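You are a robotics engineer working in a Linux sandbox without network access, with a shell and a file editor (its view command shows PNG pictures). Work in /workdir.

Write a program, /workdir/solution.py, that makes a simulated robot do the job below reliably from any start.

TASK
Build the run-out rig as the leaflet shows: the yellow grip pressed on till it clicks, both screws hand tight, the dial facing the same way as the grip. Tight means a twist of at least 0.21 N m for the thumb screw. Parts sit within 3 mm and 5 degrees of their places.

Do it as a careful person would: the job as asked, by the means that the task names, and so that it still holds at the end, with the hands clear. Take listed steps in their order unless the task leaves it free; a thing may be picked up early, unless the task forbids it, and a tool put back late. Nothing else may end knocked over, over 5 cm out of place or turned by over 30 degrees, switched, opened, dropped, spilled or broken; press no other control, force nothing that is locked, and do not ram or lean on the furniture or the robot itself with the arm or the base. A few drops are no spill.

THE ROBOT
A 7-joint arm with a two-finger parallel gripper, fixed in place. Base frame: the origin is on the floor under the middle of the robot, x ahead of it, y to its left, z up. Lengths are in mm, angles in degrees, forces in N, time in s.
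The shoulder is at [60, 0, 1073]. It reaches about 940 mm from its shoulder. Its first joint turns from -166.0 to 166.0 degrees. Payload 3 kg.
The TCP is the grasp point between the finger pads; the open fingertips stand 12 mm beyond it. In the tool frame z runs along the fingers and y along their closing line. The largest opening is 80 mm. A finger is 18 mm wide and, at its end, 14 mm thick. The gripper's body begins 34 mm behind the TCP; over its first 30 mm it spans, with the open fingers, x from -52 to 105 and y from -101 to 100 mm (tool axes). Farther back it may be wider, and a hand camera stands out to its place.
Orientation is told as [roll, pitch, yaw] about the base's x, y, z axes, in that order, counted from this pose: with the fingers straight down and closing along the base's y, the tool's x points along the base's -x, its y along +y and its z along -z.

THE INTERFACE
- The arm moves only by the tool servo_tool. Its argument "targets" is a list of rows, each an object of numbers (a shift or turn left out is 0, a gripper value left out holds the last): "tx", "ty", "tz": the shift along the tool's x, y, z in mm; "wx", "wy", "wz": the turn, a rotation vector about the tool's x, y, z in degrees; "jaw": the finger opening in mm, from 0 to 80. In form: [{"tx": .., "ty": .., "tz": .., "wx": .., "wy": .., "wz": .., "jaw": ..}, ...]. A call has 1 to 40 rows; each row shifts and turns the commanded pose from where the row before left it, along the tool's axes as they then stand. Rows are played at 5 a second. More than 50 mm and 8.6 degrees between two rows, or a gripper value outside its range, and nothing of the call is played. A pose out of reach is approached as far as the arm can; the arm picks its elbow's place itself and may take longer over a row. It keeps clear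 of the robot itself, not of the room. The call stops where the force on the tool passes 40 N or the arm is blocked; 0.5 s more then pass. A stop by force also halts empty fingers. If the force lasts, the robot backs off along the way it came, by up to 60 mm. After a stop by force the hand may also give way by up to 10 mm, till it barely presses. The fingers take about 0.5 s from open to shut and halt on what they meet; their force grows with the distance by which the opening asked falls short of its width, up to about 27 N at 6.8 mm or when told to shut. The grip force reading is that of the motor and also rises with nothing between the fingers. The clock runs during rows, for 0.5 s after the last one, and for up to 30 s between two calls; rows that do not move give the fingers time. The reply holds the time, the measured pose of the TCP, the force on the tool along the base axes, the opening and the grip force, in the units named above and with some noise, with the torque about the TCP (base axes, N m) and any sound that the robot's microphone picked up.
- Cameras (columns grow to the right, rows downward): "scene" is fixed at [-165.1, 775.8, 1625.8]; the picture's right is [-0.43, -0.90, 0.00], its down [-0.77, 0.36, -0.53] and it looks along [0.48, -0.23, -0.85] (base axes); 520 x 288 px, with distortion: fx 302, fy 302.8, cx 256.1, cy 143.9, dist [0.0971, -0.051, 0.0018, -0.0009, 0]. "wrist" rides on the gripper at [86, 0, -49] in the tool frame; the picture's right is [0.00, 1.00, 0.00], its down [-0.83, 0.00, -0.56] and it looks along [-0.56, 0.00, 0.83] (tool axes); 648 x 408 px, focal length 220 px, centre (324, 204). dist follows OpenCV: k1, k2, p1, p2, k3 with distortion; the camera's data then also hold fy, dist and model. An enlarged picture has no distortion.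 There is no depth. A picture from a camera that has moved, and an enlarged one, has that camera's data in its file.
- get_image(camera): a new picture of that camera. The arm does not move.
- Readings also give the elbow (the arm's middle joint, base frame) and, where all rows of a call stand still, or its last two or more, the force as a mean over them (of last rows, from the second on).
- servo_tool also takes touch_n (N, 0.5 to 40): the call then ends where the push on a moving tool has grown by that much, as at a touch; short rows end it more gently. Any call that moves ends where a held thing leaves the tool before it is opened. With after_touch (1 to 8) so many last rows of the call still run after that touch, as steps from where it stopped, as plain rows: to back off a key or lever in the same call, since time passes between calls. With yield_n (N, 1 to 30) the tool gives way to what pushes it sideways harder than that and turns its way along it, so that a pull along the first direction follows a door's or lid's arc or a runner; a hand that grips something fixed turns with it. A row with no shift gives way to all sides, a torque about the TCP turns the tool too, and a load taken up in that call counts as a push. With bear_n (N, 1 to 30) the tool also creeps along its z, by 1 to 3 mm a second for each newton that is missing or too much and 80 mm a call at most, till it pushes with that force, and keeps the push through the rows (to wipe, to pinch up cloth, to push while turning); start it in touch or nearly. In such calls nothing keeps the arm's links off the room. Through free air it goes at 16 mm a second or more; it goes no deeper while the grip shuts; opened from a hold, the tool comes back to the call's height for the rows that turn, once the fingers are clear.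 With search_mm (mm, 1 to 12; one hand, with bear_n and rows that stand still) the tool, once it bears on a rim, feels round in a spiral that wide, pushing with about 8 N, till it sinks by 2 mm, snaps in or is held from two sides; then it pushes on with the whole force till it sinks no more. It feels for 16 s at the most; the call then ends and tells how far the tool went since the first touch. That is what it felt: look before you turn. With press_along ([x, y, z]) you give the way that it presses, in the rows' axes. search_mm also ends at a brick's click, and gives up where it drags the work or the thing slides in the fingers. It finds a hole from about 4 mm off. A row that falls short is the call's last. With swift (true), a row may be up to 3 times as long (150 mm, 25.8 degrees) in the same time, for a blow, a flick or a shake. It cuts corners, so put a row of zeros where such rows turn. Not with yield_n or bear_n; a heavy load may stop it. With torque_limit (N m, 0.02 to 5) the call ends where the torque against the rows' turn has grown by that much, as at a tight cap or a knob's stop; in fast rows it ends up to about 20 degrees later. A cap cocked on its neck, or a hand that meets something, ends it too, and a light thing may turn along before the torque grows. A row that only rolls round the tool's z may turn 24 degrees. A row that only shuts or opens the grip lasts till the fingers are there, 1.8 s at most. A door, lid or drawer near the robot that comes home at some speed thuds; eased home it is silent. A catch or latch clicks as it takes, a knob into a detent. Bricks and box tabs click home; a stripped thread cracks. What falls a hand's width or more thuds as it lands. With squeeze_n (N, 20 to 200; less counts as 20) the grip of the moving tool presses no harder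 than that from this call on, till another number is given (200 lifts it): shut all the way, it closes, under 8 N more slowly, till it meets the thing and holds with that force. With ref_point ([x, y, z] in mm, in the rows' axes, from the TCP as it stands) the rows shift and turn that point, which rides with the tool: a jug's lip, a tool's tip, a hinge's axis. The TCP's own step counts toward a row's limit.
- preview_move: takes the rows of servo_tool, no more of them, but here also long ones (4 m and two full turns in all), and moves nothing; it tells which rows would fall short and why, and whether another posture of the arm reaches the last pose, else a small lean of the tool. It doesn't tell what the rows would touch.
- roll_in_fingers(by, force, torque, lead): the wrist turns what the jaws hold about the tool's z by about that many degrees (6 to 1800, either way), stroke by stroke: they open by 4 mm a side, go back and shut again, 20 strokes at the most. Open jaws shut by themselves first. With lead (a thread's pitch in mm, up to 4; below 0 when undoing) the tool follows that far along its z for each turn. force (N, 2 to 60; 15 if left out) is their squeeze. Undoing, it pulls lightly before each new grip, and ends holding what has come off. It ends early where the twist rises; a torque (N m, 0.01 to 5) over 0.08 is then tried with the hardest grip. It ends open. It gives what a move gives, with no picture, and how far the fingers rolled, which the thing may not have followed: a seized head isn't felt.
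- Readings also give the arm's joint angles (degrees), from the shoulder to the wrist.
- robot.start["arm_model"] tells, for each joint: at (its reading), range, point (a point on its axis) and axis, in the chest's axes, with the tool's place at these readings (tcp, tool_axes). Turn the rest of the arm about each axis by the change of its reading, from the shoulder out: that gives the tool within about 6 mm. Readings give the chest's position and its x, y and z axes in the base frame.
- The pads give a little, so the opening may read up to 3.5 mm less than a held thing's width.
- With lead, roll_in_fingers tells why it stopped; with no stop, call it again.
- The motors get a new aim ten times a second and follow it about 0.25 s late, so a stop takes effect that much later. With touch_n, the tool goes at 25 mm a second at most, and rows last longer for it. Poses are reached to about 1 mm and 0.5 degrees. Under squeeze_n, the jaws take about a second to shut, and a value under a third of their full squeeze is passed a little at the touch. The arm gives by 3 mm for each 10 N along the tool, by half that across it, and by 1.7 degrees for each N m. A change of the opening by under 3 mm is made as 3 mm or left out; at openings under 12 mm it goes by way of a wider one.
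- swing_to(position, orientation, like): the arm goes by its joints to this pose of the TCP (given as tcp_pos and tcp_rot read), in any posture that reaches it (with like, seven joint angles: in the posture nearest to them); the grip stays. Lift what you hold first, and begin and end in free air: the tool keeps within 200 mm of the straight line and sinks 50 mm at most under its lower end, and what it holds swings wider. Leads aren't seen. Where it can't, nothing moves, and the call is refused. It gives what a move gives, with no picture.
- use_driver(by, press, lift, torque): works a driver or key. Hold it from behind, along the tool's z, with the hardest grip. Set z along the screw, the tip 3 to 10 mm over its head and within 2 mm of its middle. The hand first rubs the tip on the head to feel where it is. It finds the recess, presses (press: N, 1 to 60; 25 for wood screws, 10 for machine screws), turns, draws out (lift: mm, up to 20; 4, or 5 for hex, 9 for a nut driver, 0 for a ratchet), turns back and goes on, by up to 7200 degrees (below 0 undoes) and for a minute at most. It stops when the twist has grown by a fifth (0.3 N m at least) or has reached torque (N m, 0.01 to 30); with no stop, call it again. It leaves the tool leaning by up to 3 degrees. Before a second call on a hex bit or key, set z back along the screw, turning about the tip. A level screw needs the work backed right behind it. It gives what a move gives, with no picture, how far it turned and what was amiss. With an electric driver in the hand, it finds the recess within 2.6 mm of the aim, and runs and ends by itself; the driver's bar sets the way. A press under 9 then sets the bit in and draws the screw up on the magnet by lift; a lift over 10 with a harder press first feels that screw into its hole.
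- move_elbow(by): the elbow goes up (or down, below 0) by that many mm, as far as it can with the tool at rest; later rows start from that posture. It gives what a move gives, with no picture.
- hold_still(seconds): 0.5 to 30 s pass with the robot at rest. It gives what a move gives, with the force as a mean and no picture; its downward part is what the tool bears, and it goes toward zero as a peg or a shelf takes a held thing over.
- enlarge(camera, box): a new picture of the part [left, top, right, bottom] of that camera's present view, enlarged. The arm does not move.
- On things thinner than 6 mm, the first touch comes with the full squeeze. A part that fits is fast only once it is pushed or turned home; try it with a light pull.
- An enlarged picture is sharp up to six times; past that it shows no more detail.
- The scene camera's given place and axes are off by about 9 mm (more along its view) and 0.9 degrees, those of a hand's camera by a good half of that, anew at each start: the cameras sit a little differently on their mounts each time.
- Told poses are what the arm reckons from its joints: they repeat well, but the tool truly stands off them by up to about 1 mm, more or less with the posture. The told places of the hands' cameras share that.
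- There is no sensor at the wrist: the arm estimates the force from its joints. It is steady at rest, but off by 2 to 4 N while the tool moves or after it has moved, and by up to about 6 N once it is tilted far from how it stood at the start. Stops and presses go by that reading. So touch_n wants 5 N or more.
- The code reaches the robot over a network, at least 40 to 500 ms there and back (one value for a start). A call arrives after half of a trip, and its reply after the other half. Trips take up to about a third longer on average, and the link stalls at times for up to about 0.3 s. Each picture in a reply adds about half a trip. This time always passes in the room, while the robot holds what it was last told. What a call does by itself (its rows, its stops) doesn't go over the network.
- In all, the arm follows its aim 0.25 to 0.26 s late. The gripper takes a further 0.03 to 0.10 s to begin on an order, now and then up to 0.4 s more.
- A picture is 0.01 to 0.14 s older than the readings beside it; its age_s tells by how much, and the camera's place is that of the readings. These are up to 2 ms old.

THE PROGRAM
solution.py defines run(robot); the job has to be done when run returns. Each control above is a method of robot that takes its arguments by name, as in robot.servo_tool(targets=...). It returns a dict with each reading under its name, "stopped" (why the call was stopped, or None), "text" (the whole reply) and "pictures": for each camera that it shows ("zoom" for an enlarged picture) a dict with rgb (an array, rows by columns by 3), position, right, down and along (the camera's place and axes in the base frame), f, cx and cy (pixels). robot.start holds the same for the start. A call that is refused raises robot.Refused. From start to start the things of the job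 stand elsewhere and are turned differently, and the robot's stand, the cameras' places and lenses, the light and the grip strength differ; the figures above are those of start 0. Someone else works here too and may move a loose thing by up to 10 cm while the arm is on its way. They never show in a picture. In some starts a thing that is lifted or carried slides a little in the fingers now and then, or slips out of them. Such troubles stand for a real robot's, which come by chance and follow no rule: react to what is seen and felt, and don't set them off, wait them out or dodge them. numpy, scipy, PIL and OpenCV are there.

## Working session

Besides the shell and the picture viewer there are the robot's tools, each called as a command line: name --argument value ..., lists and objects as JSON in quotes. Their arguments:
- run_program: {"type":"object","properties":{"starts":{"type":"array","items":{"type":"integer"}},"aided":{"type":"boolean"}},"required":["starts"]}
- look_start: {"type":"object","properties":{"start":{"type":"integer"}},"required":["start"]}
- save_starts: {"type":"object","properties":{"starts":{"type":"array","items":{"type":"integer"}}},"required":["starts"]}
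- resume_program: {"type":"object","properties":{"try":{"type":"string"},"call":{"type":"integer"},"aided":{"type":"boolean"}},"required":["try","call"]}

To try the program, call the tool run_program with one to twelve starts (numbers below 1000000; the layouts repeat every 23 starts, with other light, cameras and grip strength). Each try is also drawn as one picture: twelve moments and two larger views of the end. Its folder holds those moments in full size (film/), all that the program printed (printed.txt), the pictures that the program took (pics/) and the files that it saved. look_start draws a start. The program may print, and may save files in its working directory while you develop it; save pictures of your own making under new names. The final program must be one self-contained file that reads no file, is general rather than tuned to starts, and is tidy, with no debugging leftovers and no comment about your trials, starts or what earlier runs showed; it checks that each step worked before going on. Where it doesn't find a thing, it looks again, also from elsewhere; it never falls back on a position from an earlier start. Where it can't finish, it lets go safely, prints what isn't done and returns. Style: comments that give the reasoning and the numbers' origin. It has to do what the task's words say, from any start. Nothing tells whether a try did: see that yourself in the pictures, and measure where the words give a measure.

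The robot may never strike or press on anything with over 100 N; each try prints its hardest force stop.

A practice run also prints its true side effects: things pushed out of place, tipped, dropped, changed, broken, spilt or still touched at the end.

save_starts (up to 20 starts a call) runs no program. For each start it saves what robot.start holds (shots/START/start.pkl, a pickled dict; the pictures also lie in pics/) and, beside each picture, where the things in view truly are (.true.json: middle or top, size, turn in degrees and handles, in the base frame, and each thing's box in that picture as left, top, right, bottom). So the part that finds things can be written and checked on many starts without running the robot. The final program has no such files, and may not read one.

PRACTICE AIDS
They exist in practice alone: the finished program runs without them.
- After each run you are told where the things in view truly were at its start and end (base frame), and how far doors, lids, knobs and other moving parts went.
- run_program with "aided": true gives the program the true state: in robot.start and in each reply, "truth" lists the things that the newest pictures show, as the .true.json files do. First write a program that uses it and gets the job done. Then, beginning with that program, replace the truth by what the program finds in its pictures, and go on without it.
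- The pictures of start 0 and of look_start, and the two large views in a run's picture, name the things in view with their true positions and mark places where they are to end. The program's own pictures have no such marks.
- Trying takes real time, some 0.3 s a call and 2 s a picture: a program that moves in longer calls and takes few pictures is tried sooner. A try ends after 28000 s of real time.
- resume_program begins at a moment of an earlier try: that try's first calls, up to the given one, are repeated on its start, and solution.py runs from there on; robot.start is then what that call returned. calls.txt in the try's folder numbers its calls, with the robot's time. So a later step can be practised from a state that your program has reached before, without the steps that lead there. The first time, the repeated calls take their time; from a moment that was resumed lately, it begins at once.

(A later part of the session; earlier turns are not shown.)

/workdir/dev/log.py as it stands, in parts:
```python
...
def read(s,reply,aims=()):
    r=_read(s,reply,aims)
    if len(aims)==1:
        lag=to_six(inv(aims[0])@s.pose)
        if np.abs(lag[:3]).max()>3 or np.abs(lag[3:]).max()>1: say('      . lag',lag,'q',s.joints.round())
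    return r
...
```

```bash
cd /workdir; ls; ls src dev; wc -l src/*
```

```text
dev
pics
runs
shots
solution.py
src
start0
dev:
build.py
cal.py
det.py
drops.py
fits.py
fx.py
h0.py
h1.py
h2.py
h3.py
h4.py
h5.py
h6.py
h7.py
h8.py
h9.py
land.py
landpic.py
landwhy.py
lg.sh
lib0.py
log.py
mont.py
plan.py
scenes
sens.py
slips.py
stock.py
sub.py
t121.py
t125.py
t129.py
t132.py
tools.py

src:
a_geom.py
b_shape.py
c_parts.py
d_view.py
e_scene.py
f_reach.py
g_plan.py
h_arm.py
i_find.py
j_job.py
   105 src/a_geom.py
   157 src/b_shape.py
   183 src/c_parts.py
   201 src/d_view.py
   300 src/e_scene.py
   131 src/f_reach.py
   256 src/g_plan.py
   171 src/h_arm.py
   221 src/i_find.py
   552 src/j_job.py
  2277 total
```

```bash
cd /workdir; cat dev/build.py; cat dev/h5.py; cat dev/log.py; python3 dev/build.py dev/h5.py; wc solution.py; python3 -c "import ast;ast.parse(open('solution.py').read())"; cat dev/lg.sh
```

```text
# usage: build.py [harness.py] [state.pkl] : concatenates src (+ a practice harness, + a saved state) into solution.py
import glob,sys,base64
s=''.join(open(f).read() for f in sorted(glob.glob('/workdir/src/[a-z]_*.py')))
if len(sys.argv)>1:
    st=base64.b64encode(open(sys.argv[2],'rb').read()).decode() if len(sys.argv)>2 else ''
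    s+=f'\n\nSTATE="{st}"\n'+open('/workdir/dev/log.py').read()+open(sys.argv[1]).read()
compile(s,'solution.py','exec'); open('/workdir/solution.py','w').write(s)
import pickle,base64,time,functools
np.set_printoptions(precision=1,suppress=True,linewidth=200)
LOG=open('log.txt','w'); CALLS=[0]; T0=time.time()
def say(*a): print(f'[{CALLS[0]}]',*a,file=LOG,flush=True)
_print=print; LIMIT=[4200]; TRUTH=[]
class Late(BaseException): pass
class Spy:
    def __init__(s,r): s.r=r; s.start=r.start; s.Refused=r.Refused
    def __getattr__(s,n):
        def f(**k):
            if time.time()-T0>LIMIT[0]: raise Late()
            CALLS[0]+=1; rep=getattr(s.r,n)(**k); TRUTH[:]=rep.get('truth') or TRUTH
            if 'tcp_pos' in rep:
                extra=[l for l in rep['text'].split('\n') if not l.split(':')[0] in ('clock','tcp_pos','tcp_rot','force','mean force','torque','width','grasp_force','joint angles','elbow','chest position','chest axes') and not l.startswith(('joints allow','stops so far'))]
                ex='|'.join(extra).replace("the force on the tool changed by as much as was asked; the commanded pose now lies on the row's line, as far along as the tool got",'TOUCH')
                say('      .',n[:5],len(k.get('targets',[])),*[f'{a}={b:.3g}' for a,b in k.items() if a not in('targets','like','position','orientation')],'t',rep['clock'],'p',rep['tcp_pos'],'F',rep['force'],'w',rep['width'],ex[:400])
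            return rep
        return f
_init=Arm.__init__
def init(s,robot): _init(s,Spy(robot))
Arm.__init__=init
_read=Arm.read
def read(s,reply,aims=()):
    r=_read(s,reply,aims)
    if len(aims)==1:
        lag=to_six(inv(aims[0])@s.pose)
        if np.abs(lag[:3]).max()>3 or np.abs(lag[3:]).max()>1: say('      . lag',lag,'q',s.joints.round())
    return r
Arm.read=read
def save(name,job):
    arm,scene=job.arm,job.scene
    pickle.dump(dict(fix=arm.mount_fix,tones=scene.tones,outline=scene.outline,things=[(t.pose,t.seat) for t in scene.things],call=CALLS[0],
        done=job.done,fitted={STEPS.index(k):scene.things.index(t) for k,t in job.fitted.items()}),open(f'{name}.pkl','wb')); say('SAVED',name,f'real {time.time()-T0:.0f} cpu {time.process_time():.0f}')
def restore(job):
    arm,scene=job.arm,job.scene
    d=pickle.loads(base64.b64decode(STATE)); arm.mount_fix=d['fix']; scene.tones=d['tones']; scene.outline=d['outline']; CALLS[0]=d['call']
    for t,(p,s) in zip(scene.things,d['things']): t.pose,t.seat=p,s
    job.done=d.get('done',set()); job.fitted={STEPS[k]:scene.things[i] for k,i in d.get('fitted',{}).items()}
def show(view,items,tag='',blockers=()):
    im=view.rgb[:,:,::-1].copy()
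    for shape,T in items:
        for u,v in view.edges(shape,T,blockers)[1]: cv2.circle(im,(int(round(u*16)),int(round(v*16))),10,(255,0,255),-1,cv2.LINE_AA,4)
    cv2.putText(im,f'{CALLS[0]} {tag}',(4,396),0,.7,(0,255,255),2); cv2.imwrite(f'o{CALLS[0]:03d}.jpg',im)
    pickle.dump((cv2.imencode('.jpg',view.rgb[:,:,::-1],[1,96])[1],view.pose,view.f,view.centre,getattr(view,'tool',None),[(k.name,T) for k,T in items],[(k.name,T) for k,T in list(blockers)+view.blockers]),open(f'v{CALLS[0]:03d}.pkl','wb'))
_measure=Lookout.measure
def measure(s,kind,starts,doubt,blockers,**o):
    f,c,v=_measure(s,kind,starts,doubt,blockers,**o); A=o.get('axes',starts[0]); piv=o.get('pivot',carry(starts[0],kind.middle))
    L=frame(*A[:3,:3].T,piv); show(v,[(kind,f.pose)],f'{kind.name} {f.proof:.2f} {c:.2f}',blockers)
    say('  measure','held' if 'pivot' in o else '',kind.name,f'pf {f.proof:.2f} n {f.count} col {c:.2f}',to_six(inv(L)@f.pose@inv(starts[0])@L)); return f,c,v
Lookout.measure=measure
_confirm=Lookout.confirm
def confirm(s,thing):
    cu=s.arm.close_up; last=[]; m0=thing.middle
    def flush():
        if last and thing.pose is not None:
            n,v=last.pop(); m,f=s.scene.rate(thing,[thing.pose],[v])[0]; c=CALLS[0]; CALLS[0]=n
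            show(v,[(thing.kind,thing.pose)],f'confirm {m:.2f} {f.proof:.2f}',s.scene.blockers(thing)); say('  confirm',thing.kind.name,f'merit {m:.2f} pf {f.proof:.2f} n {f.count}',thing.middle-m0,thing.pose[:3,2]); CALLS[0]=c
        elif last: n,v=last.pop(); show(v,[(thing.kind,P0)],'lost',s.scene.blockers(thing))
    def close_up(*a):
        flush(); v=cu(*a); last.append((CALLS[0],v)); return v
    s.arm.close_up=close_up; P0=thing.pose
    try: return _confirm(s,thing)
    finally: del s.arm.close_up; flush()
Lookout.confirm=confirm
_place=Lookout.place
def place(s,thing,views):
    r=_place(s,thing,views)
    if r: m,f=s.scene.rate(thing,[thing.pose],views)[0]
    say('  place',thing.kind.name,(thing.middle.round().tolist(),thing.pose[:3,2].round(1).tolist(),f'{m:.2f} {f.proof:.2f}') if r else 'NOT FOUND'); return r
Lookout.place=place
_hunt=Lookout.hunt
def hunt(s,thing,reach):
    cu=s.arm.close_up; got=[]; t=time.process_time()
    def close_up(*a): v=cu(*a); got.append((CALLS[0],v)); return v
    s.arm.close_up=close_up
    try: _hunt(s,thing,reach)
    finally: del s.arm.close_up
    if 'truth' in s.arm.robot.start: s.arm.robot.get_image(camera='wrist')
    c=CALLS[0]; T=thing.pose if thing.pose is not None else shift(*thing.last)
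    for n,v in got: CALLS[0]=n; show(v,[(thing.kind,T)],'hunt '+('lost' if thing.pose is None else ''),s.scene.blockers(thing))
    CALLS[0]=c; f=s.scene.rate(thing,[T],[v for n,v in got])[0]
    say('  hunt',thing.kind.name,'last',thing.last,'LOST' if thing.pose is None else (thing.middle,T[2,:3],thing.askew,f'{f[0]:.2f} {f[1].proof:.2f}'),f'cpu {time.process_time()-t:.0f}',[(t['centre'],t['tilt']) for t in TRUTH if isinstance(t,dict) and thing.kind.name.split()[-1] in t['name'].split()])
Lookout.hunt=hunt
def trace(cls,name,fmt):
    old=getattr(cls,name)
    def f(s,*a,**k):
        t=time.process_time(); r=old(s,*a,**k); say(' ',name,*fmt(s,r,*a),f'cpu {time.process_time()-t:.1f}'); return r
    setattr(cls,name,f)
trace(Job,'next_carry',lambda s,r,step:(step.name,'NO PLAN') if r[1] is None else (step.name,r[0].kind.name,f'cost {r[1].cost:.1f} final {r[1].final} w {r[1].width} rel {r[1].release} tilts {angle((r[0].pose@r[1].grasp)[:3,2],-Z):.0f} {angle((r[1].goal@r[1].grasp)[:3,2],-Z):.0f} goal',r[1].goal[:3,3]))
trace(Job,'grip',lambda s,r,thing,tool,width,gap:(f'w {s.arm.width} of {width} gap {gap}',to_six(inv(tool)@s.arm.pose)))
trace(Arm,'home_in',lambda s,r,goal,way,marks,tip=(0,0,0):('miss',carry(s.pose,tip)-carry(goal,tip)+marks[-1]*way,'q',s.joints.round()))
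trace(Job,'shove',lambda s,r,t:(t.kind.name,t.middle))
for n in('slide_in','press_on'): trace(Job,n,lambda s,r,step,tool,aim,way:(r,f'gap {(tool-s.arm.pose)[:3,3]@way:.1f}',(s.arm.pose-tool)[:3,3]))
trace(Lookout,'calibrate',lambda s,r:(to_six(s.arm.mount_fix),))
_sb=Setback.__init__
def sb(s,*a): _sb(s,*a); say('SETBACK',*a)
Setback.__init__=sb

import traceback
_tasks=Job.tasks; SKIP=[]
def tasks(s):
    def wrap(i,name,act):
        def f():
            say('=====',name)
            try: act()
            except Setback: raise
            except Exception: say('CRASH',traceback.format_exc()); raise
            if name.split()[0]!='fitting': s.done.add(name)
            save(f't{i:02d}',s)
        return f
    return [(n,st,wrap(i,n,a)) for i,(n,st,a) in enumerate(_tasks(s)) if not any(k in n for k in SKIP)]
Job.tasks=tasks
_run0=run
def run(robot):
    try: _run0(robot)
    except Late: print('OUT OF TIME')
_run=run
  2397  15898 129756 solution.py
#!/bin/bash
# lg.sh RUN [from] [to] : filtered log
sed "s/stops so far[^|]*|\?//" runs/$1/log.txt | awk -F'[][]' -v a=${2:-0} -v b=${3:-99999} '$2>=a && $2<=b' | grep -v '\. servo [0-9]* t .* w [0-9.]* $' | grep -v 'touch_n=10 t .* w [0-9.]* $' | grep -v '\. enlar' | grep -v '\. lag' | sed 's/ cpu [0-9.]*$//; s/  */ /g' | cut -c1-200
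```

```bash
cd /workdir; cat src/j_job.py
```

```text
# ---------------------------------------------------------------- the job

BAR_AXIS = PLATE + 18 + 6 * np.sqrt(2)      # a 12 mm bar in a square notch
BAR_BUTT = STOP_Y - 8
PILLAR_FOOT = PLATE - 6
BRIDGE_TOP = PILLAR_FOOT + 52 + 12
SCREW_RUN = 5.0                             # from resting on its thread down to the bridge
# N m. Even a weak grip reaches the first twist; the second adds a margin as far as the fingers hold.
TIGHT, FIRM = 0.22, 0.33

# Where to try again if a part comes down on a rim, in mm across and along the closing line.
# The camera judges the first of these directions less well; the chamfers catch about 1 mm.
PECKS = [(0, 0), (1.4, 0), (-1.4, 0), (0, 1.3), (0, -1.3), (2.8, 0), (-2.8, 0),
         (1.5, 1.5), (-1.5, -1.5), (1.5, -1.5), (-1.5, 1.5)]


class Step:
    """A part and its seat on the base.

    depth is how far short of the seat the part may first touch something, rim how far short of
    it the close fit begins.
    """

    def __init__(self, name, kind, seat, rim, depth=None):
        self.name, self.kind, self.seat, self.rim, self.depth = name, kind, seat, rim, depth or rim


STEPS = [Step("rear vee block", VEE, shift(0, VEE_Y[0], PLATE), 9),
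         Step("front vee block", VEE, shift(0, VEE_Y[1], PLATE), 9),
         Step("end stop", STOP, shift(0, STOP_Y, PLATE), 9),
         Step("test bar", BAR, shift(0, BAR_BUTT - 3, BAR_AXIS) @ FACING_FRONT, 8, 18),
         Step("grip", GRIP, shift(0, BAR_BUTT - 134, BAR_AXIS) @ FACING_FRONT, 14, 18),
         Step("first pillar", PILLAR, shift(POST_X, POST_Y, PILLAR_FOOT), 6),
         Step("second pillar", PILLAR, shift(-POST_X, POST_Y, PILLAR_FOOT), 6),
         Step("bridge", BRIDGE, shift(0, POST_Y, BRIDGE_TOP - 12), 7),
         Step("first screw", SCREW, shift(POST_X, POST_Y, PILLAR_FOOT), 59, 64),
         Step("second screw", SCREW, shift(-POST_X, POST_Y, PILLAR_FOOT), 59, 64),
         Step("bush", BUSH, shift(0, POST_Y, BRIDGE_TOP - 11), 11),
         Step("dial", DIAL, shift(0, POST_Y, BRIDGE_TOP + 12 - 37), 23, 37)]
BUILDS_ON = {BAR: (STOP,), GRIP: (STOP, BAR), PILLAR: (PILLAR,), BRIDGE: (PILLAR,), SCREW: (BRIDGE,), DIAL: (BUSH,)}


class Job:
    def __init__(self, robot):
        self.arm, self.scene = Arm(robot), Scene()
        self.look, self.planner = Lookout(self.arm, self.scene), Planner(self.arm.linkage, self.scene)
        self.base = self.scene.base
        self.fitted = {}        # the thing that each step has put in
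        self.done = set()       # the other tasks that are finished
        self.upset = False      # whether a setback has left the hand and the table in doubt

    # ------------------------------------------------------------ measuring

    def slide(self, fitting):
        """The likeliest pose of a part that has slid or swung far, yet is still between the pads."""
        arm, kind, fits = self.arm, self.arm.load.kind, []
        now, tcp = arm.pose @ arm.load.pose, arm.pose[:3, 3]
        view = arm.close_up(carry(now, kind.corners), 30)
        offsets = np.mgrid[-36:37:2, 0:1, -36:37:2].reshape(3, -1).T @ arm.pose[:3, :3].T
        poses = [about(tcp, turn(arm.pose[:3, 1], swing)) @ now for swing in range(-60, 61, 4)]
        scores = np.array([([1, 0.3, 0] @ self.scene.scores(kind, T, offsets, [view], 1.5))
                           * kind.contains(carry(inv(T), tcp - offsets), 4) for T in poses])
        scores -= 1e-3 * np.linalg.norm(offsets, axis=1)
        for _ in range(8):
            k, i = np.unravel_index(scores.argmax(), scores.shape)
            scores[max(k - 1, 0):k + 2, np.linalg.norm(offsets - offsets[i], axis=1) < 5] = 0
            fits.append(fit(kind, shift(*offsets[i]) @ poses[k], [view], **fitting))
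        return max(fits, key=lambda f: f.proof).pose

    def measure_load(self):
        """Measures how the part sits in the fingers, between which it may have slid or swung."""
        arm, load = self.arm, self.arm.load
        now, tcp = arm.pose @ load.pose, arm.pose[:3, 3]
        fitting = dict(doubt=[1.5, 0.4, 1.5, 0.7, 2.5, 0.7], blockers=self.scene.blockers(), axes=arm.pose, pivot=tcp)
        starts = [shift(z=slide) @ about(tcp, turn(arm.pose[:3, 1], swing)) @ now
                  for slide, swing in [(0, 0), (-4, 0), (-8, 0), (4, 0), (0, 4), (0, -4)]]
        found = self.look.measure(load.kind, starts, **fitting)[0]
        if found.proof < 0.62:
            far = self.look.measure(load.kind, [self.slide(fitting)], **fitting)[0]
            # A highlight along bare steel can pass for its outline, so this has to be clearly better.
            found = far if far.proof > 0.5 and far.evidence > found.evidence + 14 else found
        # The bar may point at the camera and show few clean edges, but its vees forgive much.
        seen = found.proof > FAIR or (load.kind is BAR and found.support > 0.45)
        if not seen or abs(arm.width - load.width) > 2:
            raise Setback(f"the {load.kind.name} has shifted in the fingers")
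        load.pose = inv(arm.pose) @ found.pose

    def measure_rig(self):
        """The base's pose as it appears from here: the arm's reckoning differs with its posture."""
        arm, pose = self.arm, self.base.pose
        carried = [(arm.load.kind, arm.pose @ arm.load.pose)] if arm.load else []
        for thing in [self.base] + [t for t in self.scene.all(BRIDGE) if t.seat is not None]:
            seat = UP if thing is self.base else thing.seat
            starts = [pose @ shift(x, y) @ seat for x, y in ((0, 0), (3, 0), (-3, 0), (0, 3), (0, -3))]
            found = self.look.measure(thing.kind, starts, [1, 1, 0.4, 0.1, 0.1, 0.5], self.scene.blockers(thing) + carried)[0]
            if found.proof > FAIR:
                pose = found.pose @ inv(seat)
            elif found.count > 100:
                raise Setback(f"the {thing.kind.name} is no longer where it was")
        return pose

    def check(self, thing, step, goal):
        """Makes sure that a part sits in its seat, looking from elsewhere too if it seems not to."""
        kind, seat, views = thing.kind, inv(self.base.pose) @ thing.pose, []
        # The bar is free to slide lengthwise; the other parts can stick above their seats.
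        out, doubt, play = (-Y, [0.8, 2.5, 0.8], 4) if kind is BAR else (Z, [0.8, 0.8, 2.5], 2.5)
        for attempt in range(3):
            if attempt:
                self.look.vantage(carry(thing.pose, kind.bulk), 150, views, [thing])
                goal = self.measure_rig() @ seat
            starts = [shift(*self.base.pose[:3, :3] @ out * gap) @ goal for gap in (0, 4, 8, -3)]
            found, colour, view = self.look.measure(kind, starts, doubt + [2, 2, 2], self.scene.blockers(thing),
                                                    axes=self.base.pose)
            views.append(view)
            seen = found.proof > (FAIR if colour > 0.3 else SURE)
            if seen and near(found.pose @ shift(*kind.middle), goal @ shift(*kind.middle), play, 3.5):
                return
        thing.pose = found.pose if seen else None
        raise Setback(f"the {step.name} is not in its seat")

    # ------------------------------------------------------------ taking and leaving

    def come_down(self, tool, thing):
        """Lowers the fingers beside a thing, keeping their tips off the table, where they would jam."""
        arm = self.arm
        tool = shift(z=max(0, 2.3 - finger_room(Relief([]), tool[None], arm.width, 0)[0])) @ tool
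        aim = arm.home_in(tool, -Z, (45, 32, 22))
        if arm.move(aim, step=5, touch_n=8) and (arm.pose - tool)[2, 3] > 2.5:
            raise Setback(f"a finger has met something beside the {thing.kind.name}")

    def grip(self, thing, tool, width, gap):
        """Comes down round a thing with that gap beside each finger, and shuts the fingers on it."""
        arm = self.arm
        arm.jaws(width + 2 * gap)
        self.come_down(tool, thing)
        arm.jaws(0)
        if abs(arm.width - width + 0.7) > 2.5:      # the pads give a little
            if arm.width < 2 and thing.seat is None:
                thing.lose()
            arm.jaws(width + 2 * gap)
            raise Setback(f"the {thing.kind.name} is not between the fingers")

    def take(self, thing, plan):
        """Takes hold of a thing as planned; gives False if a close look calls for another plan."""
        arm, relief = self.arm, self.look.relief()
        hover = shift(z=70) @ levelled(np.array([thing.pose @ plan.grasp]))[0]
        arm.jaws(80 if finger_room(relief, hover[None], 80, 8)[0] > 10 else plan.width + 5)
        arm.travel(hover, relief)
        self.look.confirm(thing)
        relief = self.look.relief()
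        (cost,), (gap,), (tool,) = self.planner.approaches(relief, np.array([thing.pose @ plan.grasp]),
                                                           np.array([plan.width]), thing.askew)
        if np.isinf(cost):
            return False
        if not near(arm.pose, shift(z=70) @ tool, 10, 8):
            arm.travel(shift(z=70) @ tool, relief)
        self.grip(thing, tool, plan.width, gap)
        # The fingers centre and square the part; in their plane it stays where it lay.
        miss = to_six(inv(tool) @ arm.pose) * (1, 0, 1, 0, 1, 0)
        arm.load, thing.pose = Load(thing, inv(plan.grasp @ from_six(miss)), arm.width), None
        return True

    def tool_for(self, goal):
        """The tool pose that puts the held part at the goal; a round part is not spun for that."""
        load = self.arm.load
        if not load.kind.period:
            now = self.arm.pose @ load.pose
            goal = frame(*(swing_onto(now[:3, 2], goal[:3, 2]) @ now)[:3, :3].T, goal[:3, 3])
        return goal @ inv(load.pose)

    def let_go(self, pose, opening):
        arm = self.arm
        arm.load.thing.pose, arm.load = pose, None
        arm.jaws(opening)
        arm.rise(70)
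        if finger_room(self.look.relief(), arm.pose[None], 80, 8)[0] > 10:
            arm.jaws(80)        # out of the camera's way

    def lay_down(self, goal, opening):
        """Lays the held part down for a new grasp."""
        arm = self.arm
        arm.travel(shift(z=40) @ goal @ inv(arm.load.pose), self.look.relief())
        planned = self.tool_for(goal)
        with suppress(Setback):     # it is then laid down by touch alone
            self.measure_load()
        tool = self.tool_for(goal)
        # Whatever has slid, the fingers must not go lower than the table.
        tool[2, 3] += max(0, 1.5 - finger_room(Relief([]), tool[None], arm.width, 0)[0])
        if not arm.move(shift(z=8) @ tool, step=5, touch_n=8):
            arm.move(shift(z=-1) @ tool, step=1.5, touch_n=6)
        pose = tool @ arm.load.pose
        pose[2, 3] -= self.look.relief().room(pose[None], arm.load.kind.corners, 0)[0]
        self.let_go(pose if near(tool, planned, 10, 10) else None, opening)

    def draw_bar(self, block):
        """Draws the bar most of the way out of its block; puts it back and gives False if the block comes along.

        The light block locks on a bar that leans away from its middle, and frees itself from one that
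        leans towards it.
        """
        arm, start, hole = self.arm, self.arm.aim, (BAR_HOLE, 0, 30)
        leaning = about(carry(block.pose, (BAR_HOLE, 0, 17)), turn(block.pose[:3, 1], 1.5)) @ start
        arm.move(leaning, shift(*(20 * Z + 1.5 * block.pose[:3, 0])) @ leaning, step=3)
        found = self.look.measure(WHITE_BLOCK, [shift(z=h) @ block.pose for h in (0, 10, 20)], [2, 2, 3, 1, 2, 1],
                                  [(BAR, arm.pose @ arm.load.pose)], axes=block.pose)[0]
        if carry(found.pose - block.pose, hole)[2] < 7:
            return True
        arm.move(start, step=3, touch_n=10)
        self.let_go(block.pose @ BAR_IN_BLOCK, 30)
        return False

    def drag(self, plan, riders):
        """Slides the held block aside over the table, with whatever stands in it."""
        arm, load = self.arm, self.arm.load
        before = arm.pose @ load.pose
        arm.move(plan.goal @ inv(before) @ arm.aim, step=4)
        for rider in riders:
            rider.pose = arm.pose @ load.pose @ inv(before) @ rider.pose
        self.let_go(arm.pose @ load.pose, plan.release)

    def shove(self, thing):
        """Pushes a part that no grasp reaches out into the open."""
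        arm, push = self.arm, self.planner.shove(thing)
        if push is None:
            raise Setback(f"no grasp reaches the {thing.kind.name}")
        tool, move = push
        arm.jaws(0)
        arm.travel(shift(z=70) @ tool, self.look.relief())
        self.come_down(tool, thing)
        arm.move(shift(z=2) @ move @ arm.aim, step=3, touch_n=10)       # sinking fingers would wedge it on the table
        gone = (arm.pose - tool)[:3, 3] * (1, 1, 0)
        thing.pose = shift(*gone - 8 * unit(gone)) @ thing.pose     # the fingers began 8 mm clear of it
        thing.pose[2, 3] -= self.look.relief(thing).room(thing.pose[None], thing.kind.hull, 0)[0]
        arm.move(shift(*-4 * unit(gone)) @ arm.aim, shift(*70 * Z - 4 * unit(gone)) @ arm.aim, step=12)
        arm.jaws(80)

    # ------------------------------------------------------------ fitting

    def marks(self, step):
        """The halts on a part's way in, in mm short of its seat."""
        spacing = 1
        if step.kind is GRIP:       # its way takes room on the table, of which the leaflet may leave little
            leaflet = Relief(t for t in self.scene.known() if t.kind is LEAFLET)
            spacing = 0.7 if leaflet.room((self.base.pose @ shift(y=-45) @ step.seat)[None], GRIP.hull, 0)[0] > 0 else 0.3
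        return step.depth + spacing * np.array([14, 10, 7, 4.5, 2.5])

    def slide_in(self, step, tool, aim, way):
        """Lowers the held part into its seat; gives whether it is in far enough to be let go."""
        # Slowly over the rim and onto the seat, as (mm short of it, mm a row); a long shank goes faster in between.
        arm, legs = self.arm, [(step.rim - 4, 1.5), *[(5, 3)] * (step.rim > 20), (-1.5, 1.5)]
        gap = (tool - arm.pose)[:3, 3] @ way
        for force in (10, 18):      # a chamfer takes the firmer push to draw the part aside
            for short, pace in legs:
                if gap > short and arm.move(shift(*-short * way) @ aim, step=pace, touch_n=force):
                    break
            gap = (tool - arm.pose)[:3, 3] @ way
            if gap < 2:
                break
        return gap < step.rim - 3

    def press_on(self, step, tool, aim, way):
        """Presses the grip onto the bar till it clicks; gives whether it did.

        That takes about 12 N, at which the end stop leans back on its pins by 5 mm. From about
        17 N on it rides up off them, so the push grows by a millimetre at a time.
        """
        arm, idle, clicked = self.arm, self.arm.force, False
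        for ahead in [*range(-17, 0, 3), *range(0, 20)]:
            arm.move(shift(*ahead * way) @ aim, step=1.5, rest=1)
            past, push = (arm.pose - tool)[:3, 3] @ way, (idle - arm.force) @ way
            clicked = any(word in str(arm.reply.get("heard")) for word in ("snap", "click"))
            if clicked or past > 7 or (push > 7 and past < -5):
                break
        if past > 7 and not clicked:
            arm.move(shift(*-self.marks(step)[0] * way) @ aim, step=5)
            raise Setback("the grip does not click")
        # Drawing back to the seat lets the stop stand upright again, with the bar just clear of it.
        for _ in range(4 if clicked else 0):
            past = (arm.pose - tool)[:3, 3] @ way + 0.3
            if past < 0.5:
                break
            ahead -= max(past, ahead - 3)
            arm.move(shift(*ahead * way) @ aim, step=1.5, rest=1)
        return clicked

    def fit_in(self, step, plan, seat):
        """Carries the held part to its seat and puts it in; gives the seat's pose as it appears there."""
        arm, load, relief = self.arm, self.arm.load, self.look.relief()
        way = self.base.pose[:3, 1] if step.kind is GRIP else -Z
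        planned, marks = plan.goal @ inv(load.pose), self.marks(step)
        arm.travel(shift(*(18 * Z - marks[0] * way)) @ planned, relief)
        self.measure_load()
        goal = self.measure_rig() @ seat
        pecks = PECKS[:2 if step.kind is BAR else None]     # a vee is hard to miss
        for k, peck in enumerate(pecks):
            sides = np.array([np.cross(arm.pose[:3, 1], way), arm.pose[:3, 1]])
            tool = self.tool_for(shift(*peck @ sides) @ goal)
            if not near(tool, planned, 6, 4) and np.isinf(arm.linkage.cost(relief, tool[None], np.array([arm.width]))[0]):
                raise Setback(f"the {load.kind.name} has shifted too far in the fingers")
            aim = arm.home_in(tool, way, marks, load.pose[:3, 3])
            idle = arm.force
            if (self.press_on if step.kind is GRIP else self.slide_in)(step, tool, aim, way):
                self.let_go(plan.goal, plan.release)
                return goal
            felt = sides @ (arm.force - idle)
            if k == 0 and np.linalg.norm(felt) > 3:     # a chamfer pushes the part towards its seat
                pecks.insert(1, 1.2 * unit(felt))
            arm.move(shift(*-marks[0] * way) @ aim, step=5)
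            self.measure_load()
        raise Setback(f"the {step.name} does not go in")

    def next_carry(self, step):
        """The thing to carry next for a step, and the plan; it may be a neighbour that is in the way.

        The plan is None if no grasp reaches the part.
        """
        kind, seat = step.kind, self.base.pose @ step.seat
        seats, run_up = [(seat, 0)], -self.marks(step)[0] * self.base.pose[:3, 1] if kind is GRIP else None
        if kind is DIAL:    # it may go in facing any way, at the price of being turned afterwards
            seats += [(seat @ turn(Z, a), 1.5) for a in range(20, 360, 20)]
        parts = sorted((t for t in self.scene.loose() if t.kind is kind), key=lambda t: t.distance(seat[:3, 3]))
        # One that was dropped may be lying in the seat.
        if not parts or any(t.pose is None and t.last is not None for t in self.scene.all(kind)):
            raise Setback(f"a {kind.name} is not found")
        for part in parts:
            riders = self.scene.riders(part)
            plan = self.planner.transfer(riders[0], []) if riders else self.planner.transfer(part, seats, run_up)
            if plan:
                return (riders or [part])[0], plan
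        for part in parts:
            carry_away = self.planner.hindrance(part, seats, run_up)
            if carry_away:
                return carry_away
        return parts[0], None

    def install(self, step):
        """Brings a part to its seat, with as many changes of grasp as that takes."""
        if self.base.pose is None:
            raise Setback("the base plate is not found")
        looked = False
        for _ in range(10):
            thing, plan = self.next_carry(step)
            if plan is None:    # seen from afar, it may only have seemed to lie too close to others
                if looked:
                    self.shove(thing)
                self.look.vantage(carry(thing.pose, thing.kind.bulk), 170, [], [thing])
                self.look.confirm(thing)
                looked = True
                continue
            riders = self.scene.riders(thing)
            holders = [t for t in self.scene.loose() if t.kind is WHITE_BLOCK and thing in self.scene.riders(t)]
            if not self.take(thing, plan) or (thing.kind is BAR and holders and not self.draw_bar(*holders)):
                continue
            if thing.kind in HOLDERS:
                self.drag(plan, riders)
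                continue
            if self.arm.rise(36, step=8):
                raise Setback(f"the {thing.kind.name} does not come up")
            if not plan.final:
                self.lay_down(plan.goal, plan.release)
                continue
            seat = inv(self.base.pose) @ plan.goal
            try:
                goal = self.fit_in(step, plan, seat)
            except Setback:
                goal = plan.goal
                if self.arm.load or step.kind is GRIP or np.hypot(*(carry(goal, step.kind.middle) - thing.last)[:2]) > 10:
                    raise
                self.arm.rise(70)       # it has slipped out right over its seat, and may have fallen into it
                self.arm.jaws(80)
                thing.pose = goal
            if step.kind is not GRIP:       # its click is its proof; it then moves with the bar
                self.check(thing, step, goal)
            thing.seat, self.fitted[step] = seat, thing
            return
        raise Setback(f"no way was found to carry the {step.name}")

    # ------------------------------------------------------------ working on fitted parts

    def go_over(self, thing, grasps, width, swing):
        """Goes over a fitted part for a grasp that can swing round it; gives the grasp and the base's pose."""
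        grasp = self.planner.twist(thing, grasps, width, swing)
        if grasp is None:
            raise Setback(f"no grasp reaches the {thing.kind.name}")
        self.arm.jaws(80)
        self.arm.travel(shift(z=65) @ thing.pose @ grasp, self.look.relief())
        return grasp, self.measure_rig()

    def recheck(self, step):
        """Checks a part that was fitted earlier; if it has left its seat, its step is due again."""
        thing = self.fitted[step]
        self.look.vantage(carry(thing.pose, thing.kind.bulk), 150, [], [thing])
        goal = self.measure_rig() @ thing.seat
        try:
            self.check(thing, step, goal)
        except Setback:
            thing.seat = None
            del self.fitted[step]
            raise

    def settle_bar(self):
        """Slides the bar by its grip till it lies just clear of the end stop."""
        arm, grip = self.arm, self.fitted[STEPS[4]]
        grasps = [T @ shift(z=9) @ turn(Y, tilt) @ TOOL_DOWN for T in GRIP.twins(UP) for tilt in range(0, 360, 10)]
        for _ in range(4):
            self.look.vantage(carry(grip.pose, GRIP.bulk), 150, [], [grip])
            rig = self.measure_rig()
            seat, way = rig @ grip.seat, rig[:3, 1]
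            found = self.look.measure(GRIP, [shift(*way * d) @ seat for d in (0, -4, 4, -8, -12, -16, -20)],
                                      [0.8, 3, 0.5, 0.5, 0.5, 0.5], self.scene.blockers(grip), axes=rig)[0]
            short = (seat - found.pose)[:3, 3] @ way
            if found.proof < FAIR:
                raise Setback("the grip is not seen on the bar")
            if -1 < short < 1.8:
                return
            grip.pose = self.base.pose @ inv(rig) @ found.pose
            grasp, there = self.go_over(grip, grasps, 30, (0, 0))
            self.grip(grip, there @ inv(rig) @ found.pose @ grasp, 30, 8)
            arm.move(shift(*way * (short - 0.3)) @ arm.aim, step=1.5, touch_n=6)
            grip.pose = self.base.pose @ grip.seat
            arm.jaws(46)
            arm.rise(65)
        raise Setback("the bar does not come to lie at the end stop")

    def tighten(self, step):
        """Runs a screw down and tightens it, holding its head from above."""
        arm, screw = self.arm, self.fitted[step]
        # At this height the fingertips stay 4 mm over the bridge when the screw is home.
        grasps = [shift(z=85) @ turn(Z, a) @ TOOL_DOWN for a in range(0, 360, 20)]
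        grasp, rig = self.go_over(screw, grasps, 28, (-110, 110))
        found = self.look.measure(SCREW, [rig @ screw.seat @ shift(z=-d) for d in (0, 3, 5)], [0.5, 0.5, 2, 0.5, 0.5, 0.5],
                                  self.scene.blockers(screw))[0]
        self.grip(screw, shift(z=np.clip((found.pose - rig @ screw.seat)[2, 3], -5, 0)) @ rig @ screw.seat @ grasp, 28, 8)
        for _ in range(4):      # the thread's pitch is 1 mm
            stopped = arm.read(arm.robot.roll_in_fingers(by=900, lead=1, torque=TIGHT))
            if stopped:
                break
        tight = "torque asked" in str(stopped)
        if tight:
            arm.read(arm.robot.roll_in_fingers(by=40, lead=1, torque=FIRM))
        arm.jaws(44)
        arm.rise(65)
        if not tight:
            raise Setback(f"the {step.name} has not come tight ({stopped})")
        arm.jaws(80)
        screw.pose = self.base.pose @ screw.seat @ shift(z=-SCREW_RUN)
        self.check(screw, step, self.measure_rig() @ screw.seat @ shift(z=-SCREW_RUN))
        screw.seat = screw.seat @ shift(z=-SCREW_RUN)

    def face_dial(self):
        """Turns the dial in its bush till it faces the way of the grip."""
        arm, dial = self.arm, self.fitted[STEPS[-1]]
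        # Across the bezel, 7 mm over its middle, so that the palm clears the dial's cap.
        grasps = [shift(0, -4, 78) @ turn(Z, a) @ TOOL_DOWN for a in (90, -90)]
        for _ in range(6):
            swing = -heading(dial.seat[:3, 0])
            if self.planner.twist(dial, grasps, 56, (0, swing)) is None:
                swing /= 2      # the wrist hasn't the range for all of it at once
            grasp, rig = self.go_over(dial, grasps, 56, (0, swing))
            found = self.look.measure(DIAL, [rig @ dial.seat @ turn(Z, a) for a in (0, -10, 10)],
                                      [0.8, 0.8, 1, 1, 1, 8], self.scene.blockers(dial))[0]
            if found.proof < FAIR:
                raise Setback("the dial is not seen in its bush")
            facing = heading((inv(rig) @ found.pose)[:3, 0])
            if abs(facing) < 2:
                return
            swing += (heading(dial.seat[:3, 0]) - facing + 180) % 360 - 180
            pose = rig @ STEPS[-1].seat @ turn(Z, facing)
            self.grip(dial, pose @ grasp, 56, 8)
            start, axis = arm.aim, pose[:3, 3] + (arm.aim - arm.pose)[:3, 3]
            arm.move(*[about(axis, turn(Z, a)) @ start for a in np.linspace(0, swing, 2 + int(abs(swing) / 7))[1:]])
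            dial.seat = STEPS[-1].seat @ turn(Z, facing - rotvec(inv(start) @ arm.pose)[2])
            dial.pose = self.base.pose @ dial.seat
            arm.jaws(72)
            arm.rise(65)
        raise Setback("the dial does not come to face the front")

    # ------------------------------------------------------------ the whole

    def clear_hand(self):
        """Lays down whatever the hand holds, and draws it up."""
        arm = self.arm
        if arm.load:
            if arm.pose[2, 3] < TABLE + 220:
                arm.rise(60)
            goal = self.planner.resting_place(arm.load.thing, arm.load.pose, arm.width)
            if goal is None:    # as it is, then, with its lowest point on the table
                goal = arm.pose @ arm.load.pose
                corners = carry(goal, arm.load.kind.corners)
                goal = shift(*self.planner.free_spot(arm.load.thing) - [*corners.mean(0)[:2], corners[:, 2].min()]) @ goal
            self.lay_down(goal, arm.width + 18)
        elif arm.width > 2 and arm.reply["grasp_force"] > 10:       # it has hold of a fitted part
            arm.jaws(arm.width + 16)
        arm.rise(max(0, TABLE + 270 - arm.pose[2, 3]), step=20)     # 100 mm over the finished rig
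        if finger_room(self.look.relief(), arm.pose[None], 80, 8)[0] > 10:
            arm.jaws(80)

    def recover(self, step, wide):
        """Clears the hand and looks anew after a setback. At the rig, it may have upset what the step builds on."""
        at_rig = self.base.pose is not None and np.hypot(*(self.arm.pose - self.base.pose)[:2, 3]) < 180
        self.clear_hand()
        for earlier in list(self.fitted) if step and at_rig else []:
            if earlier.kind in BUILDS_ON.get(step.kind, ()):
                with suppress(Setback):     # its step is then due again
                    self.recheck(earlier)
        if self.done:
            self.look.refresh(wide)

    def tasks(self):
        """What there is to do, in the leaflet's order, as (name, step or None, action)."""
        tasks = [("finding the parts", None, self.look.take_stock)]
        for step in STEPS:
            tasks.append((f"fitting the {step.name}", step, partial(self.install, step)))
            if step.kind is GRIP:
                tasks += [("checking the end stop", None, partial(self.recheck, STEPS[2])),
                          ("laying the bar at its stop", None, self.settle_bar)]
            if step is STEPS[9]:
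                tasks += [(f"tightening the {s.name}", None, partial(self.tighten, s)) for s in STEPS[8:10]]
        return tasks + [("turning the dial to the front", None, self.face_dial),
                        ("making sure that the bar is still at its stop", None, self.settle_bar)]

    def build(self):
        """Works through the tasks, starting afresh after a setback; gives those that are left undone."""
        setbacks = Counter()
        while True:
            left = [task for task in self.tasks() if task[0] not in self.done and task[1] not in self.fitted]
            if not left or setbacks[left[0][0]] >= 8:
                return [name for name, _, _ in left]
            name, step, action = left[0]
            try:
                if self.upset:
                    self.recover(step, wide=setbacks[name] > 1)
                self.upset = False
                action()
                if step is None:
                    self.done.add(name)
            except Exception as setback:     # whatever went wrong, the hand is then cleared safely
                print(f"Setback in {name}: {setback}.")
                setbacks[name] += 1
                self.upset = True


def run(robot):
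    job = Job(robot)
    left = job.build()
    try:
        job.clear_hand()
    except Exception as setback:
        print(f"Setback in clearing the hand: {setback}.")
    print("Not done: " + ", ".join(left) + "." if left else "The rig is built.")
```

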